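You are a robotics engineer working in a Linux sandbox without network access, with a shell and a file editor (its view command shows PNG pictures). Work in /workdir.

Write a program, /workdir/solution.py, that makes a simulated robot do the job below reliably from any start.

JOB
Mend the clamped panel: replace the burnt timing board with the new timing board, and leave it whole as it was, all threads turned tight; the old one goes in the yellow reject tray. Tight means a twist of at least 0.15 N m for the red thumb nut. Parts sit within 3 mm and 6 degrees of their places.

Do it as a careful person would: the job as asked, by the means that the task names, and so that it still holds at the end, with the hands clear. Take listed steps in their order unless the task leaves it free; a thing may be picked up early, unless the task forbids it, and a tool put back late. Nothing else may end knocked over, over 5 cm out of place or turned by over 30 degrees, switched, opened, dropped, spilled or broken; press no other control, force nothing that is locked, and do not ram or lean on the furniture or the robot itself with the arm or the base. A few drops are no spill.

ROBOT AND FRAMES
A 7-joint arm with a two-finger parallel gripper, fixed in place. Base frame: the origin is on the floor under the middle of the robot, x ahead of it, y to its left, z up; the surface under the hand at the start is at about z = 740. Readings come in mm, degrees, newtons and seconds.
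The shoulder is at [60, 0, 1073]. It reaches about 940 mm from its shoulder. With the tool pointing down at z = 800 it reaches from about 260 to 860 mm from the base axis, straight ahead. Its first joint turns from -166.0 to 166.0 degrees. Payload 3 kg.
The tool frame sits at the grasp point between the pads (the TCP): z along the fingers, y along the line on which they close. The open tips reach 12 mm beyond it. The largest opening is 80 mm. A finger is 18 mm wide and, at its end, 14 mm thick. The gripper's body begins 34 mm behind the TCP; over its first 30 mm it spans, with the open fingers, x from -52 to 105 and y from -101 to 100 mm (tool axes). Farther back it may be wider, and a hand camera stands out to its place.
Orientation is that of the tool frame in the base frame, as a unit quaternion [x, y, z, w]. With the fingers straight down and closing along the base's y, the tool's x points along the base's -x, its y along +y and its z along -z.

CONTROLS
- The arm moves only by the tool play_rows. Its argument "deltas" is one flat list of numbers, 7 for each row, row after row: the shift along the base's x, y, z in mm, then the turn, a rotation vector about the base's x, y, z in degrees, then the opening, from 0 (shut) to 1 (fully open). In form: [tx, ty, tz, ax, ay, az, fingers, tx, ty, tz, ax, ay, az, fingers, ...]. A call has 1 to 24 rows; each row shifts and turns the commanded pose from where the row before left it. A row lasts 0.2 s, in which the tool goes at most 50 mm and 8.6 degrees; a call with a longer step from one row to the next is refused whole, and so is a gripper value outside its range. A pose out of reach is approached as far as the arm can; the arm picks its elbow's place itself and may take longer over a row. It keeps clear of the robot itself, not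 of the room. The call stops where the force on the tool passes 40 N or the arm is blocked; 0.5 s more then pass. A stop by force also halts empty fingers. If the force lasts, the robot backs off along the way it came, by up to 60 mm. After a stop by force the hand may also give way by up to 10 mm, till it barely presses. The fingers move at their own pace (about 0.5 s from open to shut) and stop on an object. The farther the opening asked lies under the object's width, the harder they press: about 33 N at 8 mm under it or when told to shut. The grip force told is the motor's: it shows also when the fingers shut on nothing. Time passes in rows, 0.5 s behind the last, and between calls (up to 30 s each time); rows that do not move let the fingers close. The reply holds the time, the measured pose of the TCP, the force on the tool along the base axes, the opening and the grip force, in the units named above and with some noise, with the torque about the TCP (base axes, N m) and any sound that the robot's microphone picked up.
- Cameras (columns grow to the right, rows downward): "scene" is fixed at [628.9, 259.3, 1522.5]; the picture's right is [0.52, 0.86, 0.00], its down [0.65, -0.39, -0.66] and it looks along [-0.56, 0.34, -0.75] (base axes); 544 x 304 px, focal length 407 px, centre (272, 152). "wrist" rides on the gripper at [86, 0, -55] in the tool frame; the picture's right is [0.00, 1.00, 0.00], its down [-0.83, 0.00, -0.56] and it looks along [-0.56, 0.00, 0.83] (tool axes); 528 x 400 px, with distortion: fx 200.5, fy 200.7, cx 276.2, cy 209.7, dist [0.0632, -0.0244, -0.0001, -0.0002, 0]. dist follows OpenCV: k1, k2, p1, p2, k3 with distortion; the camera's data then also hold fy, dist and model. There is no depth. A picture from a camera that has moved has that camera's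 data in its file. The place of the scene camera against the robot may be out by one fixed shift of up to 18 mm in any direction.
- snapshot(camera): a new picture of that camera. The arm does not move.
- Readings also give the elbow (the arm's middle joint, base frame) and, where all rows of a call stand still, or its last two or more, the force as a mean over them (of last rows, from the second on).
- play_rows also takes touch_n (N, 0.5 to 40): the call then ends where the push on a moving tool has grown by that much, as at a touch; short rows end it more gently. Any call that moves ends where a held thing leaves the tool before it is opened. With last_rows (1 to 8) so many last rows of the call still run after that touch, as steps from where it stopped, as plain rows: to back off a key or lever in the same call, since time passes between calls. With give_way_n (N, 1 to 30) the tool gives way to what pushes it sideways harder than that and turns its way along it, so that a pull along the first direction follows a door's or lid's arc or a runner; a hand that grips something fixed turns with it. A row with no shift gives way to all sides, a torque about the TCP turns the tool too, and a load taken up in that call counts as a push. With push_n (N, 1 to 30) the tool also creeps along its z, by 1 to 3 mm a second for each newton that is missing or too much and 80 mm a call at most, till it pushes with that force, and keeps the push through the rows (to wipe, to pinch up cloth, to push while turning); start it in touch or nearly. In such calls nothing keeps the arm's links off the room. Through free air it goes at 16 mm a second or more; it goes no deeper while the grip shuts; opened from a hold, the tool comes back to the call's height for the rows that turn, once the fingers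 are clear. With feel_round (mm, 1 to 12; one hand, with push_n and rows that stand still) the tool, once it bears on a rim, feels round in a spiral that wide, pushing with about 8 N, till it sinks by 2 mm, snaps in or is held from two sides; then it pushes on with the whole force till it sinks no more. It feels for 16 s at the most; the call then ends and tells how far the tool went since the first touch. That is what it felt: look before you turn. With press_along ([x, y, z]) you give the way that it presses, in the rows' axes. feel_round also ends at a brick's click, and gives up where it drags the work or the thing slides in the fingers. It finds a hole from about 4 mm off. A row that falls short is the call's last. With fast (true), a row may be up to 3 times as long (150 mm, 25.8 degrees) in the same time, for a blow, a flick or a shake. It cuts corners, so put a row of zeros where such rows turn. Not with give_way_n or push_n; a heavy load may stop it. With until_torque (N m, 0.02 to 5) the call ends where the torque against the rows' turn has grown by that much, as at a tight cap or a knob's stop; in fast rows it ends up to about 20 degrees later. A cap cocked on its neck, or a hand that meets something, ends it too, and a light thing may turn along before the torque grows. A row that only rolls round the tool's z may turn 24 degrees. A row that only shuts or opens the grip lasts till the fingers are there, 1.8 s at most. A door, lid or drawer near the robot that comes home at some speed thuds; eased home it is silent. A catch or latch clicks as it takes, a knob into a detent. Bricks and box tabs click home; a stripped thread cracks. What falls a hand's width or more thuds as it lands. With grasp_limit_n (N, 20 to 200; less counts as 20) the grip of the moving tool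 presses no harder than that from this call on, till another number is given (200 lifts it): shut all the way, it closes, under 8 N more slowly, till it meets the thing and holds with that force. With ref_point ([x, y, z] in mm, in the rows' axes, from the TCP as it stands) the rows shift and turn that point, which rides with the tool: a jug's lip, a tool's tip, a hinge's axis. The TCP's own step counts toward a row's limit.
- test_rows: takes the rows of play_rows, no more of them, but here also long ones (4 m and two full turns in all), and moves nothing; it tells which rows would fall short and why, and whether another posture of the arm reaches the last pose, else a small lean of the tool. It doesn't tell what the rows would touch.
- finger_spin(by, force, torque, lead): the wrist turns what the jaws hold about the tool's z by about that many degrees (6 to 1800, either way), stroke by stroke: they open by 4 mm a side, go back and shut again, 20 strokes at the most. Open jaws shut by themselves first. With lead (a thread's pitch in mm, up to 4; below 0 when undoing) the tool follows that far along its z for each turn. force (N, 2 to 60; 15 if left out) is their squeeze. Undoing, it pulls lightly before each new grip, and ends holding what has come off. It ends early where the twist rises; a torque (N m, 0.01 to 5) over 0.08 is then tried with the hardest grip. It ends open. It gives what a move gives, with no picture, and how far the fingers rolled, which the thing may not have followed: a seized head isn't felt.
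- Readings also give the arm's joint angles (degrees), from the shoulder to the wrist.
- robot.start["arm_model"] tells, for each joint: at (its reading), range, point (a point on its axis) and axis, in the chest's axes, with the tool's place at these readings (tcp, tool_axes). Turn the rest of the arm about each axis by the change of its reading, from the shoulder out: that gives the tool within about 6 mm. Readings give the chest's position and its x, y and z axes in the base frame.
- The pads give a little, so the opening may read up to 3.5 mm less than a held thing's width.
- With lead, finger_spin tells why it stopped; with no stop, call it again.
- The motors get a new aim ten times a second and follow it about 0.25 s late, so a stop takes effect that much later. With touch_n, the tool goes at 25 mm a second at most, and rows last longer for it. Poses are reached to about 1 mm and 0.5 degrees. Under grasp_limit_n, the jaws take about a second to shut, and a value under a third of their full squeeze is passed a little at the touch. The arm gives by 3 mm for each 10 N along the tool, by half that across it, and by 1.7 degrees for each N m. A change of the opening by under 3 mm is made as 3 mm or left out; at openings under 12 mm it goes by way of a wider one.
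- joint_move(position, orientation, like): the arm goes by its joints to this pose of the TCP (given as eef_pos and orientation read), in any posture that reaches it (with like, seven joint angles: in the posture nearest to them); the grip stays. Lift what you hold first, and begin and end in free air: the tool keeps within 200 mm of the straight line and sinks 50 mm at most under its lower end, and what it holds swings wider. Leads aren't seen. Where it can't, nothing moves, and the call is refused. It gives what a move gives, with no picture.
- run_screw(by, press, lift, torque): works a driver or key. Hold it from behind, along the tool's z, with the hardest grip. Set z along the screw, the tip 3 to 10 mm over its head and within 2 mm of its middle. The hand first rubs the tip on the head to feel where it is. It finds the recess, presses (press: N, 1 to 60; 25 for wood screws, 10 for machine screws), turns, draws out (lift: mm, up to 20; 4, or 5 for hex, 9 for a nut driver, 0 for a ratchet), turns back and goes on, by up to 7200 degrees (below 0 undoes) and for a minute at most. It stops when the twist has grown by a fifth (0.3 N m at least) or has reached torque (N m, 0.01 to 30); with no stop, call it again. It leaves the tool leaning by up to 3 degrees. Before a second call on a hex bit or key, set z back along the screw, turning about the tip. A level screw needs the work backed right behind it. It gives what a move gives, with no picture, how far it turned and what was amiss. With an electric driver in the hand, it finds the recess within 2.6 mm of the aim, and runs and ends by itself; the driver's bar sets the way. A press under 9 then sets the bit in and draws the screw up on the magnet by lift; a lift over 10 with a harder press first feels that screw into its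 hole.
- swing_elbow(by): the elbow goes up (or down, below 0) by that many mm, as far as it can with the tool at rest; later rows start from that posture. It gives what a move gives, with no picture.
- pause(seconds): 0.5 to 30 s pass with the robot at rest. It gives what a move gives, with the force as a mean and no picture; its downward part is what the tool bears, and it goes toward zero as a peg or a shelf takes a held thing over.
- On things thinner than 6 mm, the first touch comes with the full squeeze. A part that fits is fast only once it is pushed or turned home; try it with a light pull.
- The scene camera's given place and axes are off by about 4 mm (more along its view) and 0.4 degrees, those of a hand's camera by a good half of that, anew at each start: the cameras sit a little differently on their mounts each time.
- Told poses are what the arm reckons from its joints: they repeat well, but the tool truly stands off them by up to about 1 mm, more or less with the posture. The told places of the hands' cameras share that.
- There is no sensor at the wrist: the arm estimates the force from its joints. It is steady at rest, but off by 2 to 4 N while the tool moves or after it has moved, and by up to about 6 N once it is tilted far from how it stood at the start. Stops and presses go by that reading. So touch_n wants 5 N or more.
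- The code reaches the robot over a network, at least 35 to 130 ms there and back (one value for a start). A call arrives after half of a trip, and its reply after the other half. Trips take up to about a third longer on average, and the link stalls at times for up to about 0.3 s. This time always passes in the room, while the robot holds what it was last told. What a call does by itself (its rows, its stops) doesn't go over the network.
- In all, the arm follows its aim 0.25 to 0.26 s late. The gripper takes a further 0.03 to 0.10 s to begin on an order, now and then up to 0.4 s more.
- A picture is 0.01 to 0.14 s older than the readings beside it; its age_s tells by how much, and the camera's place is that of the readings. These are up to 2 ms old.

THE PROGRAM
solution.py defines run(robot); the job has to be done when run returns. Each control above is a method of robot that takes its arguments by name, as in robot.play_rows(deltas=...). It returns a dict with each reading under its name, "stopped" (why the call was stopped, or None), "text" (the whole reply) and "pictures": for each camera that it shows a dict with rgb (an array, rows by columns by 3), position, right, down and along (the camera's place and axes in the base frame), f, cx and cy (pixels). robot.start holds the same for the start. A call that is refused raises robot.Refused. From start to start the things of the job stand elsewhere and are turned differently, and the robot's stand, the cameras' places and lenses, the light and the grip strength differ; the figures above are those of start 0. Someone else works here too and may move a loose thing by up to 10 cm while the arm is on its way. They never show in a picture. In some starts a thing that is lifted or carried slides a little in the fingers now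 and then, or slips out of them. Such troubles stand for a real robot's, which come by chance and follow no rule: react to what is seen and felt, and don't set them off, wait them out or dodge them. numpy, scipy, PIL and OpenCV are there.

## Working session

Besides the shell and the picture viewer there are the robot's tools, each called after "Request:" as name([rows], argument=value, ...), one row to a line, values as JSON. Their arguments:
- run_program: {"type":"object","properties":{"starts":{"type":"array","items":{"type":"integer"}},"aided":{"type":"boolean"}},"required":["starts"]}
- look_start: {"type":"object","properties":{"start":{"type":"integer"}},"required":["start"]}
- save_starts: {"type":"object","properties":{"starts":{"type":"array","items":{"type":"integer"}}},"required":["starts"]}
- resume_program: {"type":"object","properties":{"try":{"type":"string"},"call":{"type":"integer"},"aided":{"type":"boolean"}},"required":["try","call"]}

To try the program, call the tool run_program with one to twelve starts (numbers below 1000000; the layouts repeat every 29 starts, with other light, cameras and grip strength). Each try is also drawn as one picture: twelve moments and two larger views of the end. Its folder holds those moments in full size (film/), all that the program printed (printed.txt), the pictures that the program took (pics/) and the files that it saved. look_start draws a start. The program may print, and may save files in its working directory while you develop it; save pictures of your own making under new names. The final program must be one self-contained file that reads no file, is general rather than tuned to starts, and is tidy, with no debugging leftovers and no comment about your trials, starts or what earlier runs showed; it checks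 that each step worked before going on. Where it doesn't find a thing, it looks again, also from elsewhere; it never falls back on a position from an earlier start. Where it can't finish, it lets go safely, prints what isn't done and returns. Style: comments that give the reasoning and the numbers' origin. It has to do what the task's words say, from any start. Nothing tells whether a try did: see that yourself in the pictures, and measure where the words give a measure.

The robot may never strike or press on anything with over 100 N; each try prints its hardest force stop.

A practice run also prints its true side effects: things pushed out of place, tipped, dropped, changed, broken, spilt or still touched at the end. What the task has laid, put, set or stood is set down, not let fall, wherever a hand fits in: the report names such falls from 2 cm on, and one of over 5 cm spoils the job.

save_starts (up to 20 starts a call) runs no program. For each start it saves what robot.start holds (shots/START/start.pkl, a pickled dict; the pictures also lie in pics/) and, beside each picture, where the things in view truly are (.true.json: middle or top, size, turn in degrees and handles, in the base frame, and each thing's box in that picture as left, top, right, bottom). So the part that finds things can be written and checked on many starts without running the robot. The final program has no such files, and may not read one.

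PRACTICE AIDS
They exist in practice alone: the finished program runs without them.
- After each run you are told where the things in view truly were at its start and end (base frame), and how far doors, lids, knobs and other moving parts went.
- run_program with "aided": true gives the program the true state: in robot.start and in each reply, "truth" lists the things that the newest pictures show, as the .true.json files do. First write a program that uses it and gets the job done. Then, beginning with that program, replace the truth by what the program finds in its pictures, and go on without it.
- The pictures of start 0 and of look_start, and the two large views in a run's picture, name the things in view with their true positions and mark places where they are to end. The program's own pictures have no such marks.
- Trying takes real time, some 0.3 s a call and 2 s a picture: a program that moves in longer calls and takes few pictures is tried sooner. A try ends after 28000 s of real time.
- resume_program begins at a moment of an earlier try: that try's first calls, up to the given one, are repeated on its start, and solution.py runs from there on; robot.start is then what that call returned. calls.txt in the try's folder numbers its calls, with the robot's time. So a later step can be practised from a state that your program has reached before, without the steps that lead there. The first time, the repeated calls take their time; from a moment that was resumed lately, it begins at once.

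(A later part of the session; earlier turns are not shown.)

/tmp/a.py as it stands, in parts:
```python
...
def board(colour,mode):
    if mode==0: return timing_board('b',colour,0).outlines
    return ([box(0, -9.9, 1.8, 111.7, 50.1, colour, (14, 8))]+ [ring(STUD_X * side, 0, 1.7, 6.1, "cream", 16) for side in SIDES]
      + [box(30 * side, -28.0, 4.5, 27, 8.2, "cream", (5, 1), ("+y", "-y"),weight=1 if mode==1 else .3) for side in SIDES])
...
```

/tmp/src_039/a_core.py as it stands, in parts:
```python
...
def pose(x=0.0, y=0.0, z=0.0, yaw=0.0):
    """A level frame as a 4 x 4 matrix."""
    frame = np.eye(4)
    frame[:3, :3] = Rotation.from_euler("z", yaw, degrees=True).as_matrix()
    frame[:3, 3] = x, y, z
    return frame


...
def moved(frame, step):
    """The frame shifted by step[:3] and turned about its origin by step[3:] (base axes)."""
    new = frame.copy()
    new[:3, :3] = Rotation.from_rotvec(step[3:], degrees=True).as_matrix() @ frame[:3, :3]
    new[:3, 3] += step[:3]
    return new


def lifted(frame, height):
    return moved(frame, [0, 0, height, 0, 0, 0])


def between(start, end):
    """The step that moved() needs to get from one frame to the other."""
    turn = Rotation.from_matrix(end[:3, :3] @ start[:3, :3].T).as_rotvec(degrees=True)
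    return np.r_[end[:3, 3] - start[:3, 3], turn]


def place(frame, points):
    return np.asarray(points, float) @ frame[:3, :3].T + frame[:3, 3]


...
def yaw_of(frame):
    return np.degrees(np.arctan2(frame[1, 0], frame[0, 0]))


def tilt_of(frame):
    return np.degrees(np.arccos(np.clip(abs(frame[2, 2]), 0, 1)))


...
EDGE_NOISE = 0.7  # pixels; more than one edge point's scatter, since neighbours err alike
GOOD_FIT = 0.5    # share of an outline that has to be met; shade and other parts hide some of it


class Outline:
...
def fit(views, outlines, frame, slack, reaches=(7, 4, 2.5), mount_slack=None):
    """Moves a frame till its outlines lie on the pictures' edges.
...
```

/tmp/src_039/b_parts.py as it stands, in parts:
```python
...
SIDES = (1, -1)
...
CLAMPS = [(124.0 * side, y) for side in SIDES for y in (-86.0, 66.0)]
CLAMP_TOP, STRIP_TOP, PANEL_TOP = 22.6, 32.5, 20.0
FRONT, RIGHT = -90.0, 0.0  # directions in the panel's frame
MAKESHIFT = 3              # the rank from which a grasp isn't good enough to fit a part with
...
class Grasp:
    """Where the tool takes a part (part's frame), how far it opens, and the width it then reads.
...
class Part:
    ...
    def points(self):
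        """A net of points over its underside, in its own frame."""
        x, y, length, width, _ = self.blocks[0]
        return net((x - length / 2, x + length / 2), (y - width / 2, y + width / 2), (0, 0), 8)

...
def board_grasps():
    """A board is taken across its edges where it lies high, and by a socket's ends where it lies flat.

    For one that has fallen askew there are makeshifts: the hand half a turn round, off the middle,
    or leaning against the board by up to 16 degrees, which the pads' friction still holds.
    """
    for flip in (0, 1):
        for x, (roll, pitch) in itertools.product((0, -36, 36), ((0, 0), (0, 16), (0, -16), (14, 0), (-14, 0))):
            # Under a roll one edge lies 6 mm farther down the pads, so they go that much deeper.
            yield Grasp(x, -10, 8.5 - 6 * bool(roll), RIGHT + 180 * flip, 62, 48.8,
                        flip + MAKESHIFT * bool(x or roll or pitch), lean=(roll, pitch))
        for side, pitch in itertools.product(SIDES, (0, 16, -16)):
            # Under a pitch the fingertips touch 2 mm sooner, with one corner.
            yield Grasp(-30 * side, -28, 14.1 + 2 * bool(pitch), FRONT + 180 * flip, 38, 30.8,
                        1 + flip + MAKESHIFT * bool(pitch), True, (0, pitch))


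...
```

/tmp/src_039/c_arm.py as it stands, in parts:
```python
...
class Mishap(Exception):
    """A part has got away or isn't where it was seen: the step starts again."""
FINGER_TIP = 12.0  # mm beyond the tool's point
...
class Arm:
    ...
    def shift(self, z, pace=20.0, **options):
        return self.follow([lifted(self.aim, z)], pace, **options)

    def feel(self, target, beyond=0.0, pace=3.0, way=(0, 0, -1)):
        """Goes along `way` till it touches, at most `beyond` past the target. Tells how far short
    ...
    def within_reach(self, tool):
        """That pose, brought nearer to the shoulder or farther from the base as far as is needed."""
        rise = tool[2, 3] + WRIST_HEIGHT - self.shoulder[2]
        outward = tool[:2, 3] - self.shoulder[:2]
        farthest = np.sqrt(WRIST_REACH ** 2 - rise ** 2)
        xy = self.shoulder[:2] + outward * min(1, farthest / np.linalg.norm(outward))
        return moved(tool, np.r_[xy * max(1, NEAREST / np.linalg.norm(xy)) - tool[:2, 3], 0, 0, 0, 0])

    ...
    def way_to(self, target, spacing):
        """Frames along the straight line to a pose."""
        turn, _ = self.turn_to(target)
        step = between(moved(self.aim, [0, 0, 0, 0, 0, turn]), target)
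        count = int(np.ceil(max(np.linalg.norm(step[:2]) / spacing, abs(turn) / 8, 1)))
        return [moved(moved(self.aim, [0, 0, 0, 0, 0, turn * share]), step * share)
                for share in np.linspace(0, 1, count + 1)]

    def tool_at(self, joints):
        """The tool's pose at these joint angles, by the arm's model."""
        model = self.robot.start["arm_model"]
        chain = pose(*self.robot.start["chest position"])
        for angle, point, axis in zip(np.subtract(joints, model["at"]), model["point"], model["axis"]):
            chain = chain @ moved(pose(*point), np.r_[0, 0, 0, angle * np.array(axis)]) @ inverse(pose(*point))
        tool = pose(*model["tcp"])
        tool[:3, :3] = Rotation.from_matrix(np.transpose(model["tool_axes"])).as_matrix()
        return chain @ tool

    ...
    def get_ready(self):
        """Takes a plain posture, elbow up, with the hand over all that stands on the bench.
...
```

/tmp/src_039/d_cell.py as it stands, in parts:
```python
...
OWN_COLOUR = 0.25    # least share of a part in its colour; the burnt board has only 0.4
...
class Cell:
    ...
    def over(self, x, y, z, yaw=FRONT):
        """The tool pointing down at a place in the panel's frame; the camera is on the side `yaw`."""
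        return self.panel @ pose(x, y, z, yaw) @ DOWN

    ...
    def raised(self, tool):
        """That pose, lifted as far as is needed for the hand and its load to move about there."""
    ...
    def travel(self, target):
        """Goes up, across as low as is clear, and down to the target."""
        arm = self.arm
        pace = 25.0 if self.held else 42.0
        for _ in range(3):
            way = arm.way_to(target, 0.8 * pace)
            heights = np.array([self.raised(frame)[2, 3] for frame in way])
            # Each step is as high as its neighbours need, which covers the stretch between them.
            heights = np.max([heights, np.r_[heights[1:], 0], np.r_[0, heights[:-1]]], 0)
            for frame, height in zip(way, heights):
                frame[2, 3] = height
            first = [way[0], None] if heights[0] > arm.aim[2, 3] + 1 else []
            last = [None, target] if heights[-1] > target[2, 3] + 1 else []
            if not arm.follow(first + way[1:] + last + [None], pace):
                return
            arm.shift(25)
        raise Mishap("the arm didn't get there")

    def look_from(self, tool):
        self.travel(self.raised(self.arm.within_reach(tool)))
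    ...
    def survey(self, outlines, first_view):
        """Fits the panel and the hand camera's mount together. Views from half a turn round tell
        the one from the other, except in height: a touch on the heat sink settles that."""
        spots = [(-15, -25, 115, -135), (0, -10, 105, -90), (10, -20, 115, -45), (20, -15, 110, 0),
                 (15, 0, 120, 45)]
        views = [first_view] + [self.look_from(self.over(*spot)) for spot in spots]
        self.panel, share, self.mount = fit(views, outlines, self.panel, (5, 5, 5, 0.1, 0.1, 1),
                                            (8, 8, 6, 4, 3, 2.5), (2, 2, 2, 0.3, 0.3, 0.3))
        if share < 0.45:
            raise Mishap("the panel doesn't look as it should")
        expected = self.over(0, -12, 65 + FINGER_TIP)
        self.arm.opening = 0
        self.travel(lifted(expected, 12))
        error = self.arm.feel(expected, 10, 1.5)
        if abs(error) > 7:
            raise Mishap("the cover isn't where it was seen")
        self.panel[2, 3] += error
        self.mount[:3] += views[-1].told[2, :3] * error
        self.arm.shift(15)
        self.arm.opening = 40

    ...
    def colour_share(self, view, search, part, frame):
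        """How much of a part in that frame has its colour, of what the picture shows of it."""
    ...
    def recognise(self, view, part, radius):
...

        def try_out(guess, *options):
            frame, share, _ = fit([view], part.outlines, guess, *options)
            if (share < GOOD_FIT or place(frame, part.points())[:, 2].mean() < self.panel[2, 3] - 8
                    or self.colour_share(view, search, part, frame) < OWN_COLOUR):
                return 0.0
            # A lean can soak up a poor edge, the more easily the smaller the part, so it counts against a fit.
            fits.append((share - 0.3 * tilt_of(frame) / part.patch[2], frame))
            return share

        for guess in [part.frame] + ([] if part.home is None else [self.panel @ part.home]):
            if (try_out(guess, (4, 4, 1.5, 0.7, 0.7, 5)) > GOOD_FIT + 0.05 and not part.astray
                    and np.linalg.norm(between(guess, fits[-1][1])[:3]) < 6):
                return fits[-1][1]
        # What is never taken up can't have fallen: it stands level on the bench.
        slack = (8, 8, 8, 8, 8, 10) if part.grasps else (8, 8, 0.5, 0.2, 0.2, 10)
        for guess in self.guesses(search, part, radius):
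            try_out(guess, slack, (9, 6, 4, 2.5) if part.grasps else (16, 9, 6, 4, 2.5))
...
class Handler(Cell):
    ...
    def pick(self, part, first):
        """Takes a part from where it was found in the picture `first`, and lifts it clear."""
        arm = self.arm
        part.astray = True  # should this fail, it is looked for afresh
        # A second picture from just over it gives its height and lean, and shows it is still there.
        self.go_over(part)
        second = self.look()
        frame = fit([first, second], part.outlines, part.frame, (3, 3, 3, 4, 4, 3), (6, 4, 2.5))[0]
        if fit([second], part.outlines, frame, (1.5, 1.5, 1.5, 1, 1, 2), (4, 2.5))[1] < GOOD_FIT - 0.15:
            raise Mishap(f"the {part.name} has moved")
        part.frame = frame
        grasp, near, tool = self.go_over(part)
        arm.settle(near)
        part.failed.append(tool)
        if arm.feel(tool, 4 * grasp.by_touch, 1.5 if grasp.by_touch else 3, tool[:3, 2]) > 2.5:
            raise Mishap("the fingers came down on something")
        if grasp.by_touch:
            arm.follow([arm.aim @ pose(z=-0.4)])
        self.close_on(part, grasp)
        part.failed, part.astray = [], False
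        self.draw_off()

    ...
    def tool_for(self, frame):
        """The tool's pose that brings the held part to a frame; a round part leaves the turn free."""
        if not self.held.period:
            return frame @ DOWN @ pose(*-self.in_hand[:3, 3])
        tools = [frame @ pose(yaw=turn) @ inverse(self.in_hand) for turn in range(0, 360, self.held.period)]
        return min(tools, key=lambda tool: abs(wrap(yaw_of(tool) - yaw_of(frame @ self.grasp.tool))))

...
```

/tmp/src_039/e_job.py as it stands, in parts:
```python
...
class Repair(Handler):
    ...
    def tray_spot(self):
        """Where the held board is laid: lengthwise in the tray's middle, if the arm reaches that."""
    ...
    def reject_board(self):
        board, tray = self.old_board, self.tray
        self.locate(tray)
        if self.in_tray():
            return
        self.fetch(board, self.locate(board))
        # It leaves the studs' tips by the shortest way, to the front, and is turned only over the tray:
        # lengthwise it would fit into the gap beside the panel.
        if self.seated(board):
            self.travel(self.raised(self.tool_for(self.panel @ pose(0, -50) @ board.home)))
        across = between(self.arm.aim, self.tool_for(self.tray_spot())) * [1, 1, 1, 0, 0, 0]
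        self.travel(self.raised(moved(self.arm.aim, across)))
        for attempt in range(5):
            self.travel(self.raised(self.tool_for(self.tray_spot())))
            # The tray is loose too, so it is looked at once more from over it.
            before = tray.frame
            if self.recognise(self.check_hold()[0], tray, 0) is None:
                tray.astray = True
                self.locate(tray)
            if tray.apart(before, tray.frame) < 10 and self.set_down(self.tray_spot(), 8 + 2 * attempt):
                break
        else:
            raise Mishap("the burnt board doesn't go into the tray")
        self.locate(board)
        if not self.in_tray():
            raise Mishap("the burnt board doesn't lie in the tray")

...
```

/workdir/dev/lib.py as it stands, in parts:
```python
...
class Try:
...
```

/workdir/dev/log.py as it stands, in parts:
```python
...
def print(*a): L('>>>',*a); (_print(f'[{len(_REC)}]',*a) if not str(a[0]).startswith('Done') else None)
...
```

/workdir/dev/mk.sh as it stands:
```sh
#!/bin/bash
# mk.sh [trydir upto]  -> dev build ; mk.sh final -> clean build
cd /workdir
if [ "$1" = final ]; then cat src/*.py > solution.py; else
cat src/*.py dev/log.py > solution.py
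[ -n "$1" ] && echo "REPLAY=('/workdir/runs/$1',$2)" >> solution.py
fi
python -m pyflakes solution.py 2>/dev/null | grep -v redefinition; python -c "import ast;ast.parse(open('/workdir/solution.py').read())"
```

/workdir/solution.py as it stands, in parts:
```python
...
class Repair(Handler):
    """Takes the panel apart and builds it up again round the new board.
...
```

View /workdir/pics/m.png

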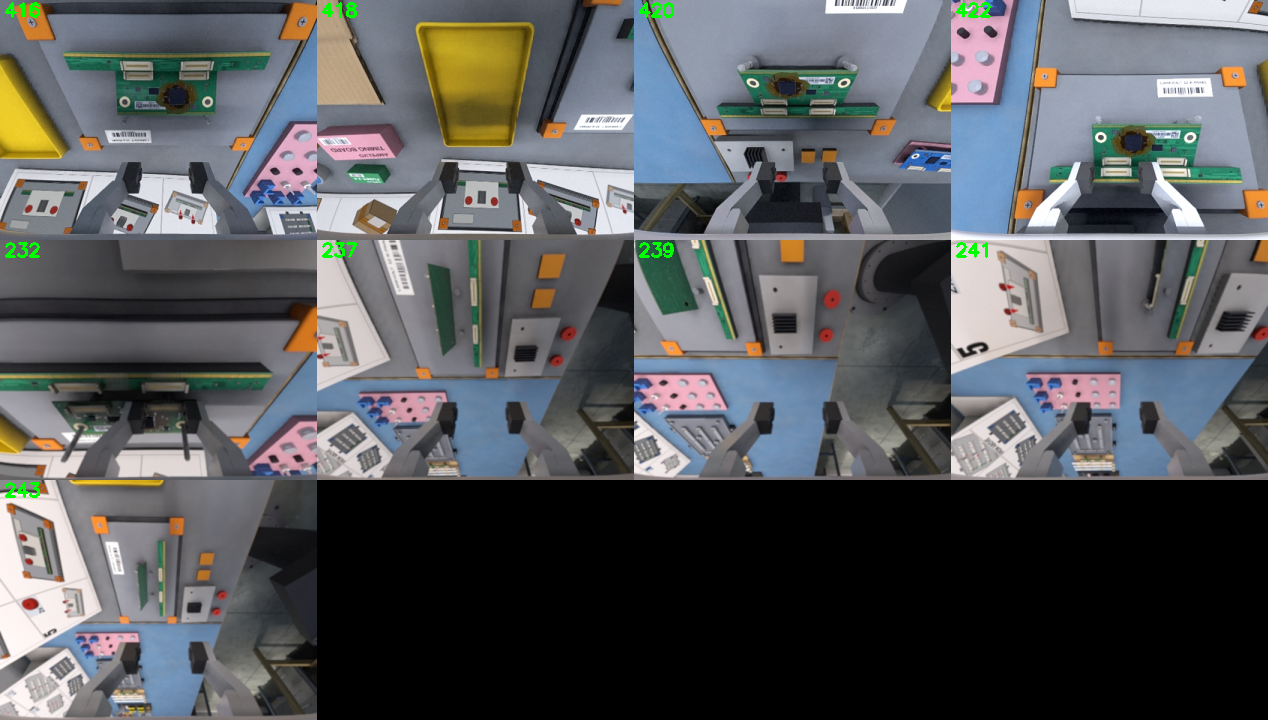

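```bash
cd /workdir && python - <<'E'
import re
def sub(f,a,b):
    s=open(f).read(); assert s.count(a)==1,(f,a,s.count(a)); open(f,'w').write(s.replace(a,b))
sub('src/a_core.py','''GOOD_FIT = 0.5    # share of an outline that has to be met; shade and other parts hide some of it
''','''GOOD_FIT = 0.5    # share of an outline that has to be met; shade and other parts hide some of it
POOR_FIT = 0.35   # what is enough where the part is expected anyway
''')
sub('src/d_cell.py','''        expected = self.over(0, -12, 65 + FINGER_TIP)
        self.arm.opening = 0
        self.travel(lifted(expected, 12))
        error = self.arm.feel(expected, 10, 1.5)
        if abs(error) > 7:
''','''        # The camera's height scatters by 2.5 mm, so 15 mm either way cover any mount.
        expected = self.over(0, -12, self.panel_top_height + FINGER_TIP)
        self.arm.opening = 0
        self.travel(lifted(expected, 20))
        error = self.arm.feel(expected, 18, 1.5)
        if abs(error) > 15:
'''.replace('self.panel_top_height','SINK_TOP'))
sub('src/b_parts.py','CLAMP_TOP, STRIP_TOP, PANEL_TOP = 22.6, 32.5, 20.0','PANEL_TOP, CLAMP_TOP, STRIP_TOP, SINK_TOP = 20.0, 22.6, 32.5, 65.0')
sub('src/d_cell.py','''        def try_out(guess, *options):
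            frame, share, _ = fit([view], part.outlines, guess, *options)
            if (share < GOOD_FIT or place(frame, part.points())[:, 2].mean() < self.panel[2, 3] - 8
                    or self.colour_share(view, search, part, frame) < OWN_COLOUR):
                return 0.0
            # A lean can soak up a poor edge, the more easily the smaller the part, so it counts against a fit.
            fits.append((share - 0.3 * tilt_of(frame) / part.patch[2], frame))
            return share

        for guess in [part.frame] + ([] if part.home is None else [self.panel @ part.home]):
            if (try_out(guess, (4, 4, 1.5, 0.7, 0.7, 5)) > GOOD_FIT + 0.05 and not part.astray
                    and np.linalg.norm(between(guess, fits[-1][1])[:3]) < 6):
                return fits[-1][1]
''','''        def try_out(guess, *options):
            """Notes a fit from this guess; tells whether it shows the part clearly where it is expected."""
            frame, share, _ = fit([view], part.outlines, guess, *options)
            expected = not part.astray and np.linalg.norm(between(part.frame, frame)[:3]) < 6
            if (share < (POOR_FIT if expected else GOOD_FIT)
                    or place(frame, part.points())[:, 2].mean() < self.panel[2, 3] - 8
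                    or self.colour_share(view, search, part, frame) < OWN_COLOUR):
                return False
            # A lean can soak up a poor edge, the more easily the smaller the part, so it counts against a fit.
            fits.append((share - 0.3 * tilt_of(frame) / part.patch[2], frame))
            return expected and share > GOOD_FIT + 0.05

        for guess in [part.frame] + ([] if part.home is None else [self.panel @ part.home]):
            if try_out(guess, (4, 4, 1.5, 0.7, 0.7, 5)):
                return fits[-1][1]
''')
s=open('src/d_cell.py').read().replace('GOOD_FIT - 0.15','POOR_FIT'); open('src/d_cell.py','w').write(s)
sub('src/d_cell.py','''            arm.shift(25)
        raise Mishap("the arm didn't get there")''','''            arm.shift(25)
            if arm.wrist_turned_over():
                arm.get_ready()
        raise Mishap("the arm didn't get there")''')
sub('src/c_arm.py','''    def tool_at(self, joints):''','''    def wrist_turned_over(self):
        """A hand that leans in line with the forearm can turn the wrist over; it then runs into its limits."""
        return abs(self.reply["joint angles"][4]) > 90

    def tool_at(self, joints):''')
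sub('src/b_parts.py','''        for side, pitch in itertools.product(SIDES, (0, 16, -16)):
            # Under a pitch the fingertips touch 2 mm sooner, with one corner.
            yield Grasp(-30 * side, -28, 14.1 + 2 * bool(pitch), FRONT + 180 * flip, 38, 30.8,
                        1 + flip + MAKESHIFT * bool(pitch), True, (0, pitch))''','''        for side, (y, pitch) in itertools.product(SIDES, ((0, 0), (7, 0), (0, 16), (0, -16))):
            # Under a pitch the fingertips touch 2 mm sooner, with one corner.
            yield Grasp(-30 * side, y - 28, 14.1 + 2 * bool(pitch), FRONT + 180 * flip, 38, 30.8,
                        1 + flip + MAKESHIFT * bool(y or pitch), True, (0, pitch))''')
E
grep -n "def discover" -A10 src/e_job.py | head -12; cat dev/f9.py | head -30
```

```text
52:    def discover(self, part, height):
53-        """Looks for a part on the bench round the panel."""
54-        for x, y in ((170, -140), (300, -140), (-170, -140), (0, -200), (-300, -140)):
55-            view = self.look_from(self.over(x, y, 210))
56-            part.frame = self.panel @ pose(x, y + 60, height)
57-            part.frame = self.recognise(view, part, 280)
58-            if part.frame is not None:
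59-                return
60-        raise GiveUp(f"the {part.name} wasn't found")
61-
62-    def seat(self, part):
__name__='x'
exec(open('/workdir/dev/fallen.py').read())
import re,collections; __name__='__main__'
# normal 'located' views, searched from a displaced prior; and the discover views
jobs=[]
for d in sorted(glob.glob('/workdir/runs/028_*/log.txt')):
    name=d.split('/')[-2]; t=Try(name)
    L=[(int(m[1]),m[2]) for m in re.finditer(r'\[(\d+) \d+s\] located (.*?) \[',open(d).read())]
    disc=[n for n,V in t.views.items() if V['parts']['shield cover'] is not None and V['parts']['burnt timing board'] is not None and V['parts']['reject tray'] is None]
    L+=[(disc[0],'new timing board'),(disc[-1],'reject tray')]
    for n,part in L:
        V=t.views[n]; T=[x for x in t.truth(n) or [] if key(part) in x['name'] and 'centre' in x and ('tray' not in part or x['size'][2]>15)]
        if T: jobs.append(dict(run=name,n=n,part=part,pic=t.rec[n-1][2]['pictures']['wrist'],V=V,T=T,disc=n in disc))
def two(s):
    rng=np.random.default_rng(s['n']); c=cell_of(s['V']); p=[p for p in c.parts if p.name==s['part']][0]
    if s['disc']: p.frame=c.panel@pose(170,-80,18*(p is c.new_board)); x=s['T'][0]
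    else:
        x=min(s['T'],key=lambda x:np.linalg.norm(p.frame[:3,3]-x['centre'])); p.frame=p.frame@pose(*rng.uniform(-45,45,2),0,rng.uniform(-20,20))
    F=c.recognise(view_of(s),p,280 if s['disc'] else 120)
    if F is None: return None
    return np.linalg.norm(place(F,(p.blocks[0][0],p.blocks[0][1],p.top/2))-x['centre']),tilt_of(F)-x['tilt'],wrap(yaw_of(F)-x['yaw'],p.period) if p.period else 0
from multiprocessing import Pool
R=Pool(2).map(two,jobs); G=collections.defaultdict(list)
for s,r in zip(jobs,R):
    k=s['part'].split()[-1]+('/'+s['part'][:3] if 'board' in s['part'] else '')+(' disc' if s['disc'] else '')
    if r is None or r[0]>4 or abs(r[1])>8 or abs(r[2])>4: print(s['run'],s['n'],k,r and np.round(r,1))
    else: G[k].append(r)
for k,v in G.items(): print(k,len(v),'median',np.median(np.abs(v),0),'max',np.max(np.abs(v),0))
```

```bash
cd /workdir && (timeout 550 python dev/f9.py 2>&1 | tail -12); dev/mk.sh 041_start122 411; echo "DROP=dict(board=0); CYCLES=3" >> solution.py; cat >> solution.py <<'E'
_s3=Repair.steps
Repair.steps=lambda s: _s3(s)[:11]
E
```

```text
028_start30 394 nut [1.3 9.5 0. ]
028_start39 298 link [8.9 0.4 0.6]
028_start42 264 link [ 80.6   0.7 -19.9]
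028_start42 327 nut [ 2.4 10.2  0. ]
cover 38 median [1.2  0.57 0.22] max [1.96 2.42 1.16]
link 72 median [1.   0.57 0.2 ] max [2.24 2.37 1.19]
tray 13 median [1.08 0.03 0.06] max [1.69 0.06 0.62]
board/bur 24 median [1.2  0.55 0.19] max [1.99 2.2  0.95]
board/new 26 median [0.86 0.92 0.23] max [1.67 2.84 0.87]
nut 21 median [1.79 1.12 0.  ] max [3.43 6.97 0.  ]
tray disc 12 median [1.41 0.01 0.19] max [2.8  0.01 0.57]
board/new disc 11 median [1.22 0.92 0.22] max [3.55 2.28 0.85]
```

Request:
resume_program(try="041_start122", call=411, aided=true)

```text
start 122: the program ran to its end; ended at 790 s after 88 calls; force stops 0; side effects: none; picture: runs/042_start122/film.png
truly, at the start (base frame, mm): new timing board middle [330.0, 550.0, 761.0], turned -6.0 degrees; shield cover middle [80.0, 691.0, 789.0], turned 0.0 degrees; amber cable link middle [50.0, 673.0, 780.0], turned 0.0 degrees; amber cable link middle [110.0, 673.0, 780.0], turned 0.0 degrees; red thumb nut middle [33.0, 713.0, 797.0], turned 0.0 degrees; red thumb nut middle [127.0, 713.0, 797.0], turned 0.0 degrees; yellow reject tray top [320.0, 733.0, 744.0], turned -180.0 degrees; board rest middle [330.0, 550.0, 749.0], turned -6.0 degrees; yellow reject tray middle [320.0, 733.0, 751.0], turned 0.0 degrees
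truly, at the end (base frame, mm): new timing board middle [330.0, 550.0, 761.0], turned -6.0 degrees; shield cover middle [6.0, 555.0, 755.0], turned 0.0 degrees; amber cable link middle [139.0, 549.0, 744.0], turned 0.0 degrees; amber cable link middle [99.0, 547.0, 744.0], turned 0.0 degrees; red thumb nut middle [-19.0, 487.0, 747.0], turned -48.0 degrees; red thumb nut middle [41.0, 487.0, 747.0], turned -46.0 degrees; burnt timing board middle [321.0, 731.0, 747.0], turned 90.0 degrees; yellow reject tray top [320.0, 733.0, 744.0], turned 180.0 degrees; yellow reject tray middle [320.0, 733.0, 751.0], turned 0.0 degrees; board rest middle [330.0, 550.0, 749.0], turned -6.0 degrees; timing board leaflet middle [194.0, 975.0, 873.0], turned -5.0 degrees; timing board box middle [515.0, 808.0, 754.0], turned 3.0 degrees; small brown carton left top flap middle [530.0, 703.0, 748.0], turned to 0.0 degrees (shut 90.0, open 0.0); small brown carton left wall middle [530.0, 623.0, 748.0], turned to 2.0 degrees (shut 90.0, open 0.0); small brown carton front top flap middle [565.0, 707.0, 742.0], turned to 0.0 degrees (shut 90.0, open 0.0); small brown carton left bottom flap middle [530.0, 543.0, 748.0], turned to 0.0 degrees (shut 90.0, open 0.0)
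truly, parts that move: small brown carton left bottom flap turns from 90 (shut) to 0 (open) degrees: 0 at the start, 0 to 0 on the way, 0 at the end; small brown carton left wall turns from 90 (shut) to 0 (open) degrees: 2 at the start, 2 to 2 on the way, 2 at the end; small brown carton left top flap turns from 90 (shut) to 0 (open) degrees: 0 at the start, 0 to 0 on the way, 0 at the end; small brown carton front bottom flap turns from 90 (shut) to 0 (open) degrees: 0 at the start, 0 to 0 on the way, 0 at the end; small brown carton front top flap turns from 90 (shut) to 0 (open) degrees: 0 at the start, 0 to 0 on the way, 0 at the end
[235] While trying to reject 0: it slipped out of the fingers.
[331] While trying to reject 1: it slipped out of the fingers.
[411] While trying to reject 2: it slipped out of the fingers.
[428] While trying to reject 2: the fingers came down on something.
[445] While trying to reject 2: the fingers came down on something.
[470] While trying to reject 2: the arm didn't get there.
end
```

```bash
cd /workdir && grep -v "      fit" runs/042_start122/log.txt | sed 's/  */ /g' | awk -F'[][ ]' '$2>=420' | grep -v "located reject" | cut -c1-170; python - <<'E'
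exec(open('/workdir/dev/lib.py').read())
t=Try('042_start122')
for i in range(420,len(t.rec)):
    n,k,r=t.rec[i]; d=np.array(k.get('deltas',[0]*7)).reshape(-1,7)
    if n=='snapshot' or not (i in (426,443) or 455<i<474): continue
    T=pose(*r['eef_pos']); T[:3,:3]=Rotation.from_quat(r['orientation']).as_matrix()
    print(i+1,n[:4],len(d),d[:,:6].sum(0).round(),'p',np.round(r['eef_pos']),'yaw %.0f tilt %.0f'%(yaw_of(T),tilt_of(T)),np.round(r['joint angles']).astype(int).tolist())
E
```

```text
[420 647s] located burnt timing board [ 0.26 -15.2 40.65 -0.03 28.59] | est-true [-0.36 0.02 -0.42] true yaw 0.0 tilt 29
[427 657s] settled [-1.5 -0.2 1.5 -0. -0.4 0. ] j3 32.8
[428 658s] feel short 7.5 p [ 51.6 660.3 787.2] F [-1.9, 0.7, -0.7]
[428 658s] >>> While trying to reject 2: the fingers came down on something.
[433 666s] located burnt timing board [ 0.36 -14.95 40.73 -0.01 28.75] | est-true [-0.25 0.27 -0.37] true yaw 0.0 tilt 29
[437 679s] located burnt timing board [ 0.76 -14.85 40.69 -0.05 28.76] | est-true [ 0.14 0.37 -0.41] true yaw 0.0 tilt 29
[444 690s] settled [-2.2 0.6 1.6 0.1 -0.2 0.1] j3 -9.7
[445 691s] feel short 7.9 p [111. 660.6 787.2] F [-1.2, -1.6, 0.0]
[445 691s] >>> While trying to reject 2: the fingers came down on something.
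[450 699s] located burnt timing board [ 0.27 -14.81 40.77 0.01 28.69] | est-true [-0.34 0.42 -0.31] true yaw 0.0 tilt 29
[454 712s] located burnt timing board [ 0.3 -14.89 40.7 0. 28.64] | est-true [-0.31 0.33 -0.38] true yaw 0.0 tilt 29
[458 719s] settled [-0.5 0.1 -0.3 -0.2 0.2 0.2] j3 -1.3
[459 721s] feel short 0.9 p [ 49.6 671.8 783.4] F [-0.8, 0.8, -0.9]
[462 723s] holds burnt timing board g 5 touch tilt 29 w 30.9 in [20.7 30.3 14.7] sight [20.7 30.3 14.7 90.3 0.2] TRUE in hand [10.9 30. 12.1] yaw -90 tilt 29
[465 733s] . {} p [330.9, 700.4, 818.3] F [-2.8, -0.5, -2.5] Tz 0.09 w 30.9 [] OUT OF REACH
[467 735s] . {} p [329.7, 698.4, 842.7] F [-2.0, -0.2, -2.3] Tz 0.1 w 30.9 [] OUT OF REACH
[469 737s] . {} p [329.3, 697.1, 867.6] F [-2.8, 0.0, -2.3] Tz 0.19 w 30.9 [] OUT OF REACH
[470 738s] >>> While trying to reject 2: the arm didn't get there.
[472 742s] spots burnt timing board [[56.0, -228.0], [92.0, -228.0], [118.0, -180.0]]
[474 748s] feel short -0.1 p [167.4 504.3 754.4] F [-1.2, 0.4, 0.5]
[480 757s] located burnt timing board [ 56.58 -228.44 0.04 179.65 0.19] | est-true [ 0.34 -1.2 -0.64] true yaw 180.0 tilt 0
[483 763s] settled [ 0.2 -0.5 0.1 0.1 0.1 0.2] j3 -23.4
[484 765s] feel short -0.7 p [166.3 512.7 753.1] F [-1.0, 0.5, 0.2]
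[487 767s] holds burnt timing board g 2 touch tilt 0 w 30.9 in [28.2 30. 13.5] sight [28.2 30. 13.5 89.5 1. ] TRUE in hand [17.2 30.8 10.1] yaw -90 tilt 0
[491 776s] hold check burnt timing board doubt 0.0 sight [28.4 30.3 13.2 90.2 0.4] TRUE in hand [18.4 30.6 10.3] yaw -90 tilt 1
[493 780s] feel short 0.2 p [339.6 701.7 756.9] F [-1.1, 0.5, 1.2]
[498 789s] located burnt timing board [231.21 17.69 3.72 90.09 0.11] | est-true [ 0.53 -0.76 -1.39] true yaw 90.0 tilt 0
[498 789s] >>> Done: reject 2
427 play 1 [ 0.  0. -1. -0.  0.  0.] p [ 51. 660. 787.] yaw 90 tilt 45 [55, 49, 33, 105, -146, 16, -58]
444 play 1 [ 0. -0. -2. -0.  0.  0.] p [111. 661. 787.] yaw 90 tilt 45 [90, 48, -10, 118, -18, -32, -164]
457 play 5 [  0.  -0. -20.   0.  -0.  -0.] p [ 52. 669. 789.] yaw 90 tilt 29 [86, 42, -1, 112, -44, -4, -140]
458 play 1 [-1. -1.  0.  0.  0.  0.] p [ 51. 669. 789.] yaw 90 tilt 29 [86, 42, -1, 112, -44, -4, -140]
459 play 8 [  0.   6. -10.   0.   0.   0.] p [ 50. 672. 783.] yaw 90 tilt 29 [86, 44, -2, 111, -44, -4, -140]
460 play 1 [ 0. -0.  0.  0.  0.  0.] p [ 50. 672. 783.] yaw 90 tilt 29 [86, 44, -2, 111, -44, -4, -140]
461 play 1 [0. 0. 0. 0. 0. 0.] p [ 50. 672. 783.] yaw 90 tilt 29 [86, 44, -2, 111, -44, -5, -140]
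463 play 7 [ 0.  0. 25.  0.  0.  0.] p [ 50. 671. 809.] yaw 90 tilt 29 [83, 40, 2, 113, -45, -2, -141]
464 play 16 [281.  30. -11.   0.   0.   0.] p [331. 702. 798.] yaw 90 tilt 29 [38, 58, 32, 92, -41, 13, -181]
465 play 24 [   0.    0.   27.   34.  -20. -187.] p [331. 700. 818.] yaw -64 tilt 39 [86, 83, -28, 27, -7, 90, -44]
466 play 2 [ 0.  0. 25.  0.  0.  0.] p [330. 701. 843.] yaw -64 tilt 39 [88, 77, -30, 36, -6, 88, -45]
467 play 24 [ -0.   1. -22.  36. -20. -92.] p [330. 698. 843.] yaw -66 tilt 40 [85, 83, -30, 23, -5, 94, -43]
468 play 2 [ 0.  0. 25.  0.  0.  0.] p [331. 698. 868.] yaw -66 tilt 40 [89, 76, -34, 35, -3, 91, -44]
469 play 24 [  1.   3. -47.  36. -20. -90.] p [329. 697. 868.] yaw -69 tilt 40 [87, 80, -34, 26, -2, 96, -42]
470 play 2 [ 0.  0. 25.  0.  0.  0.] p [329. 697. 892.] yaw -69 tilt 40 [89, 75, -35, 33, -3, 94, -43]
471 play 17 [-249. -110.   37.   33.   24.  -25.] p [ 81. 587. 930.] yaw -90 tilt 0 [122, 20, -35, 118, 17, 46, -13]
473 play 14 [  86.  -82. -138.    0.    0.    0.] p [167. 505. 792.] yaw -90 tilt 0 [108, 29, -27, 132, 30, 26, -34]
474 play 11 [  0.   0. -44.   0.   0.   0.] p [167. 504. 754.] yaw -90 tilt 0 [105, 34, -23, 130, 36, 22, -38]
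```

```bash
cd /workdir && cat > dev/sub.py <<'E'
def sub(f,a,b):
    f='/workdir/src/'+f; s=open(f).read(); assert s.count(a)==1,(f,a,s.count(a)); open(f,'w').write(s.replace(a,b))
E
python - <<'E'
exec(open('/workdir/dev/sub.py').read())
sub('c_arm.py','''        step = between(moved(self.aim, [0, 0, 0, 0, 0, turn]), target)
        count = int(np.ceil(max(np.linalg.norm(step[:2]) / spacing, abs(turn) / 8, 1)))
        return [moved(moved(self.aim, [0, 0, 0, 0, 0, turn * share]), step * share)
''','''        step = between(self.aim, moved(target, [0, 0, 0, 0, 0, -turn]))
        count = int(np.ceil(max(np.linalg.norm(step[:2]) / spacing, abs(turn) / 8, 1)))
        return [moved(moved(self.aim, step * share), [0, 0, 0, 0, 0, turn * share])
''')
sub('e_job.py','''        across = between(self.arm.aim, self.tool_for(self.tray_spot())) * [1, 1, 1, 0, 0, 0]
        self.travel(self.raised(moved(self.arm.aim, across)))
''','''        unturned = self.tool_for(pose(*self.tray_spot()[:3, 3], yaw_of(board.frame)))
        self.travel(self.raised(self.arm.within_reach(unturned)))
''')
E
cp -r src /tmp/src_new && cp /tmp/src_039/* src/ && (timeout 500 python dev/f9.py 2>&1 | head -5); cp /tmp/src_new/* src/; rm -r /tmp/src_new; grep -n "def tool_for" -A8 src/d_cell.py
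```

```text
028_start11 24 board/new disc [4.2 2.2 0.4]
028_start16 323 nut [ 3.2 12.5  0. ]
028_start30 394 nut [1.3 9.5 0. ]
028_start39 298 link [8.9 0.4 0.6]
028_start42 264 link [ 80.6   0.7 -19.9]
410:    def tool_for(self, frame):
411-        """The tool's pose that brings the held part to a frame; a round part leaves the turn free."""
412-        if not self.held.period:
413-            return frame @ DOWN @ pose(*-self.in_hand[:3, 3])
414-        tools = [frame @ pose(yaw=turn) @ inverse(self.in_hand) for turn in range(0, 360, self.held.period)]
415-        return min(tools, key=lambda tool: abs(wrap(yaw_of(tool) - yaw_of(frame @ self.grasp.tool))))
416-
417-    def let_go(self, opening=None):
418-        """Opens, and rises straight up from the part."""
```

```bash
cd /workdir && dev/mk.sh && tail -2 solution.py
```

```text
    return out+S[8:10]
Repair.steps=_steps2
```

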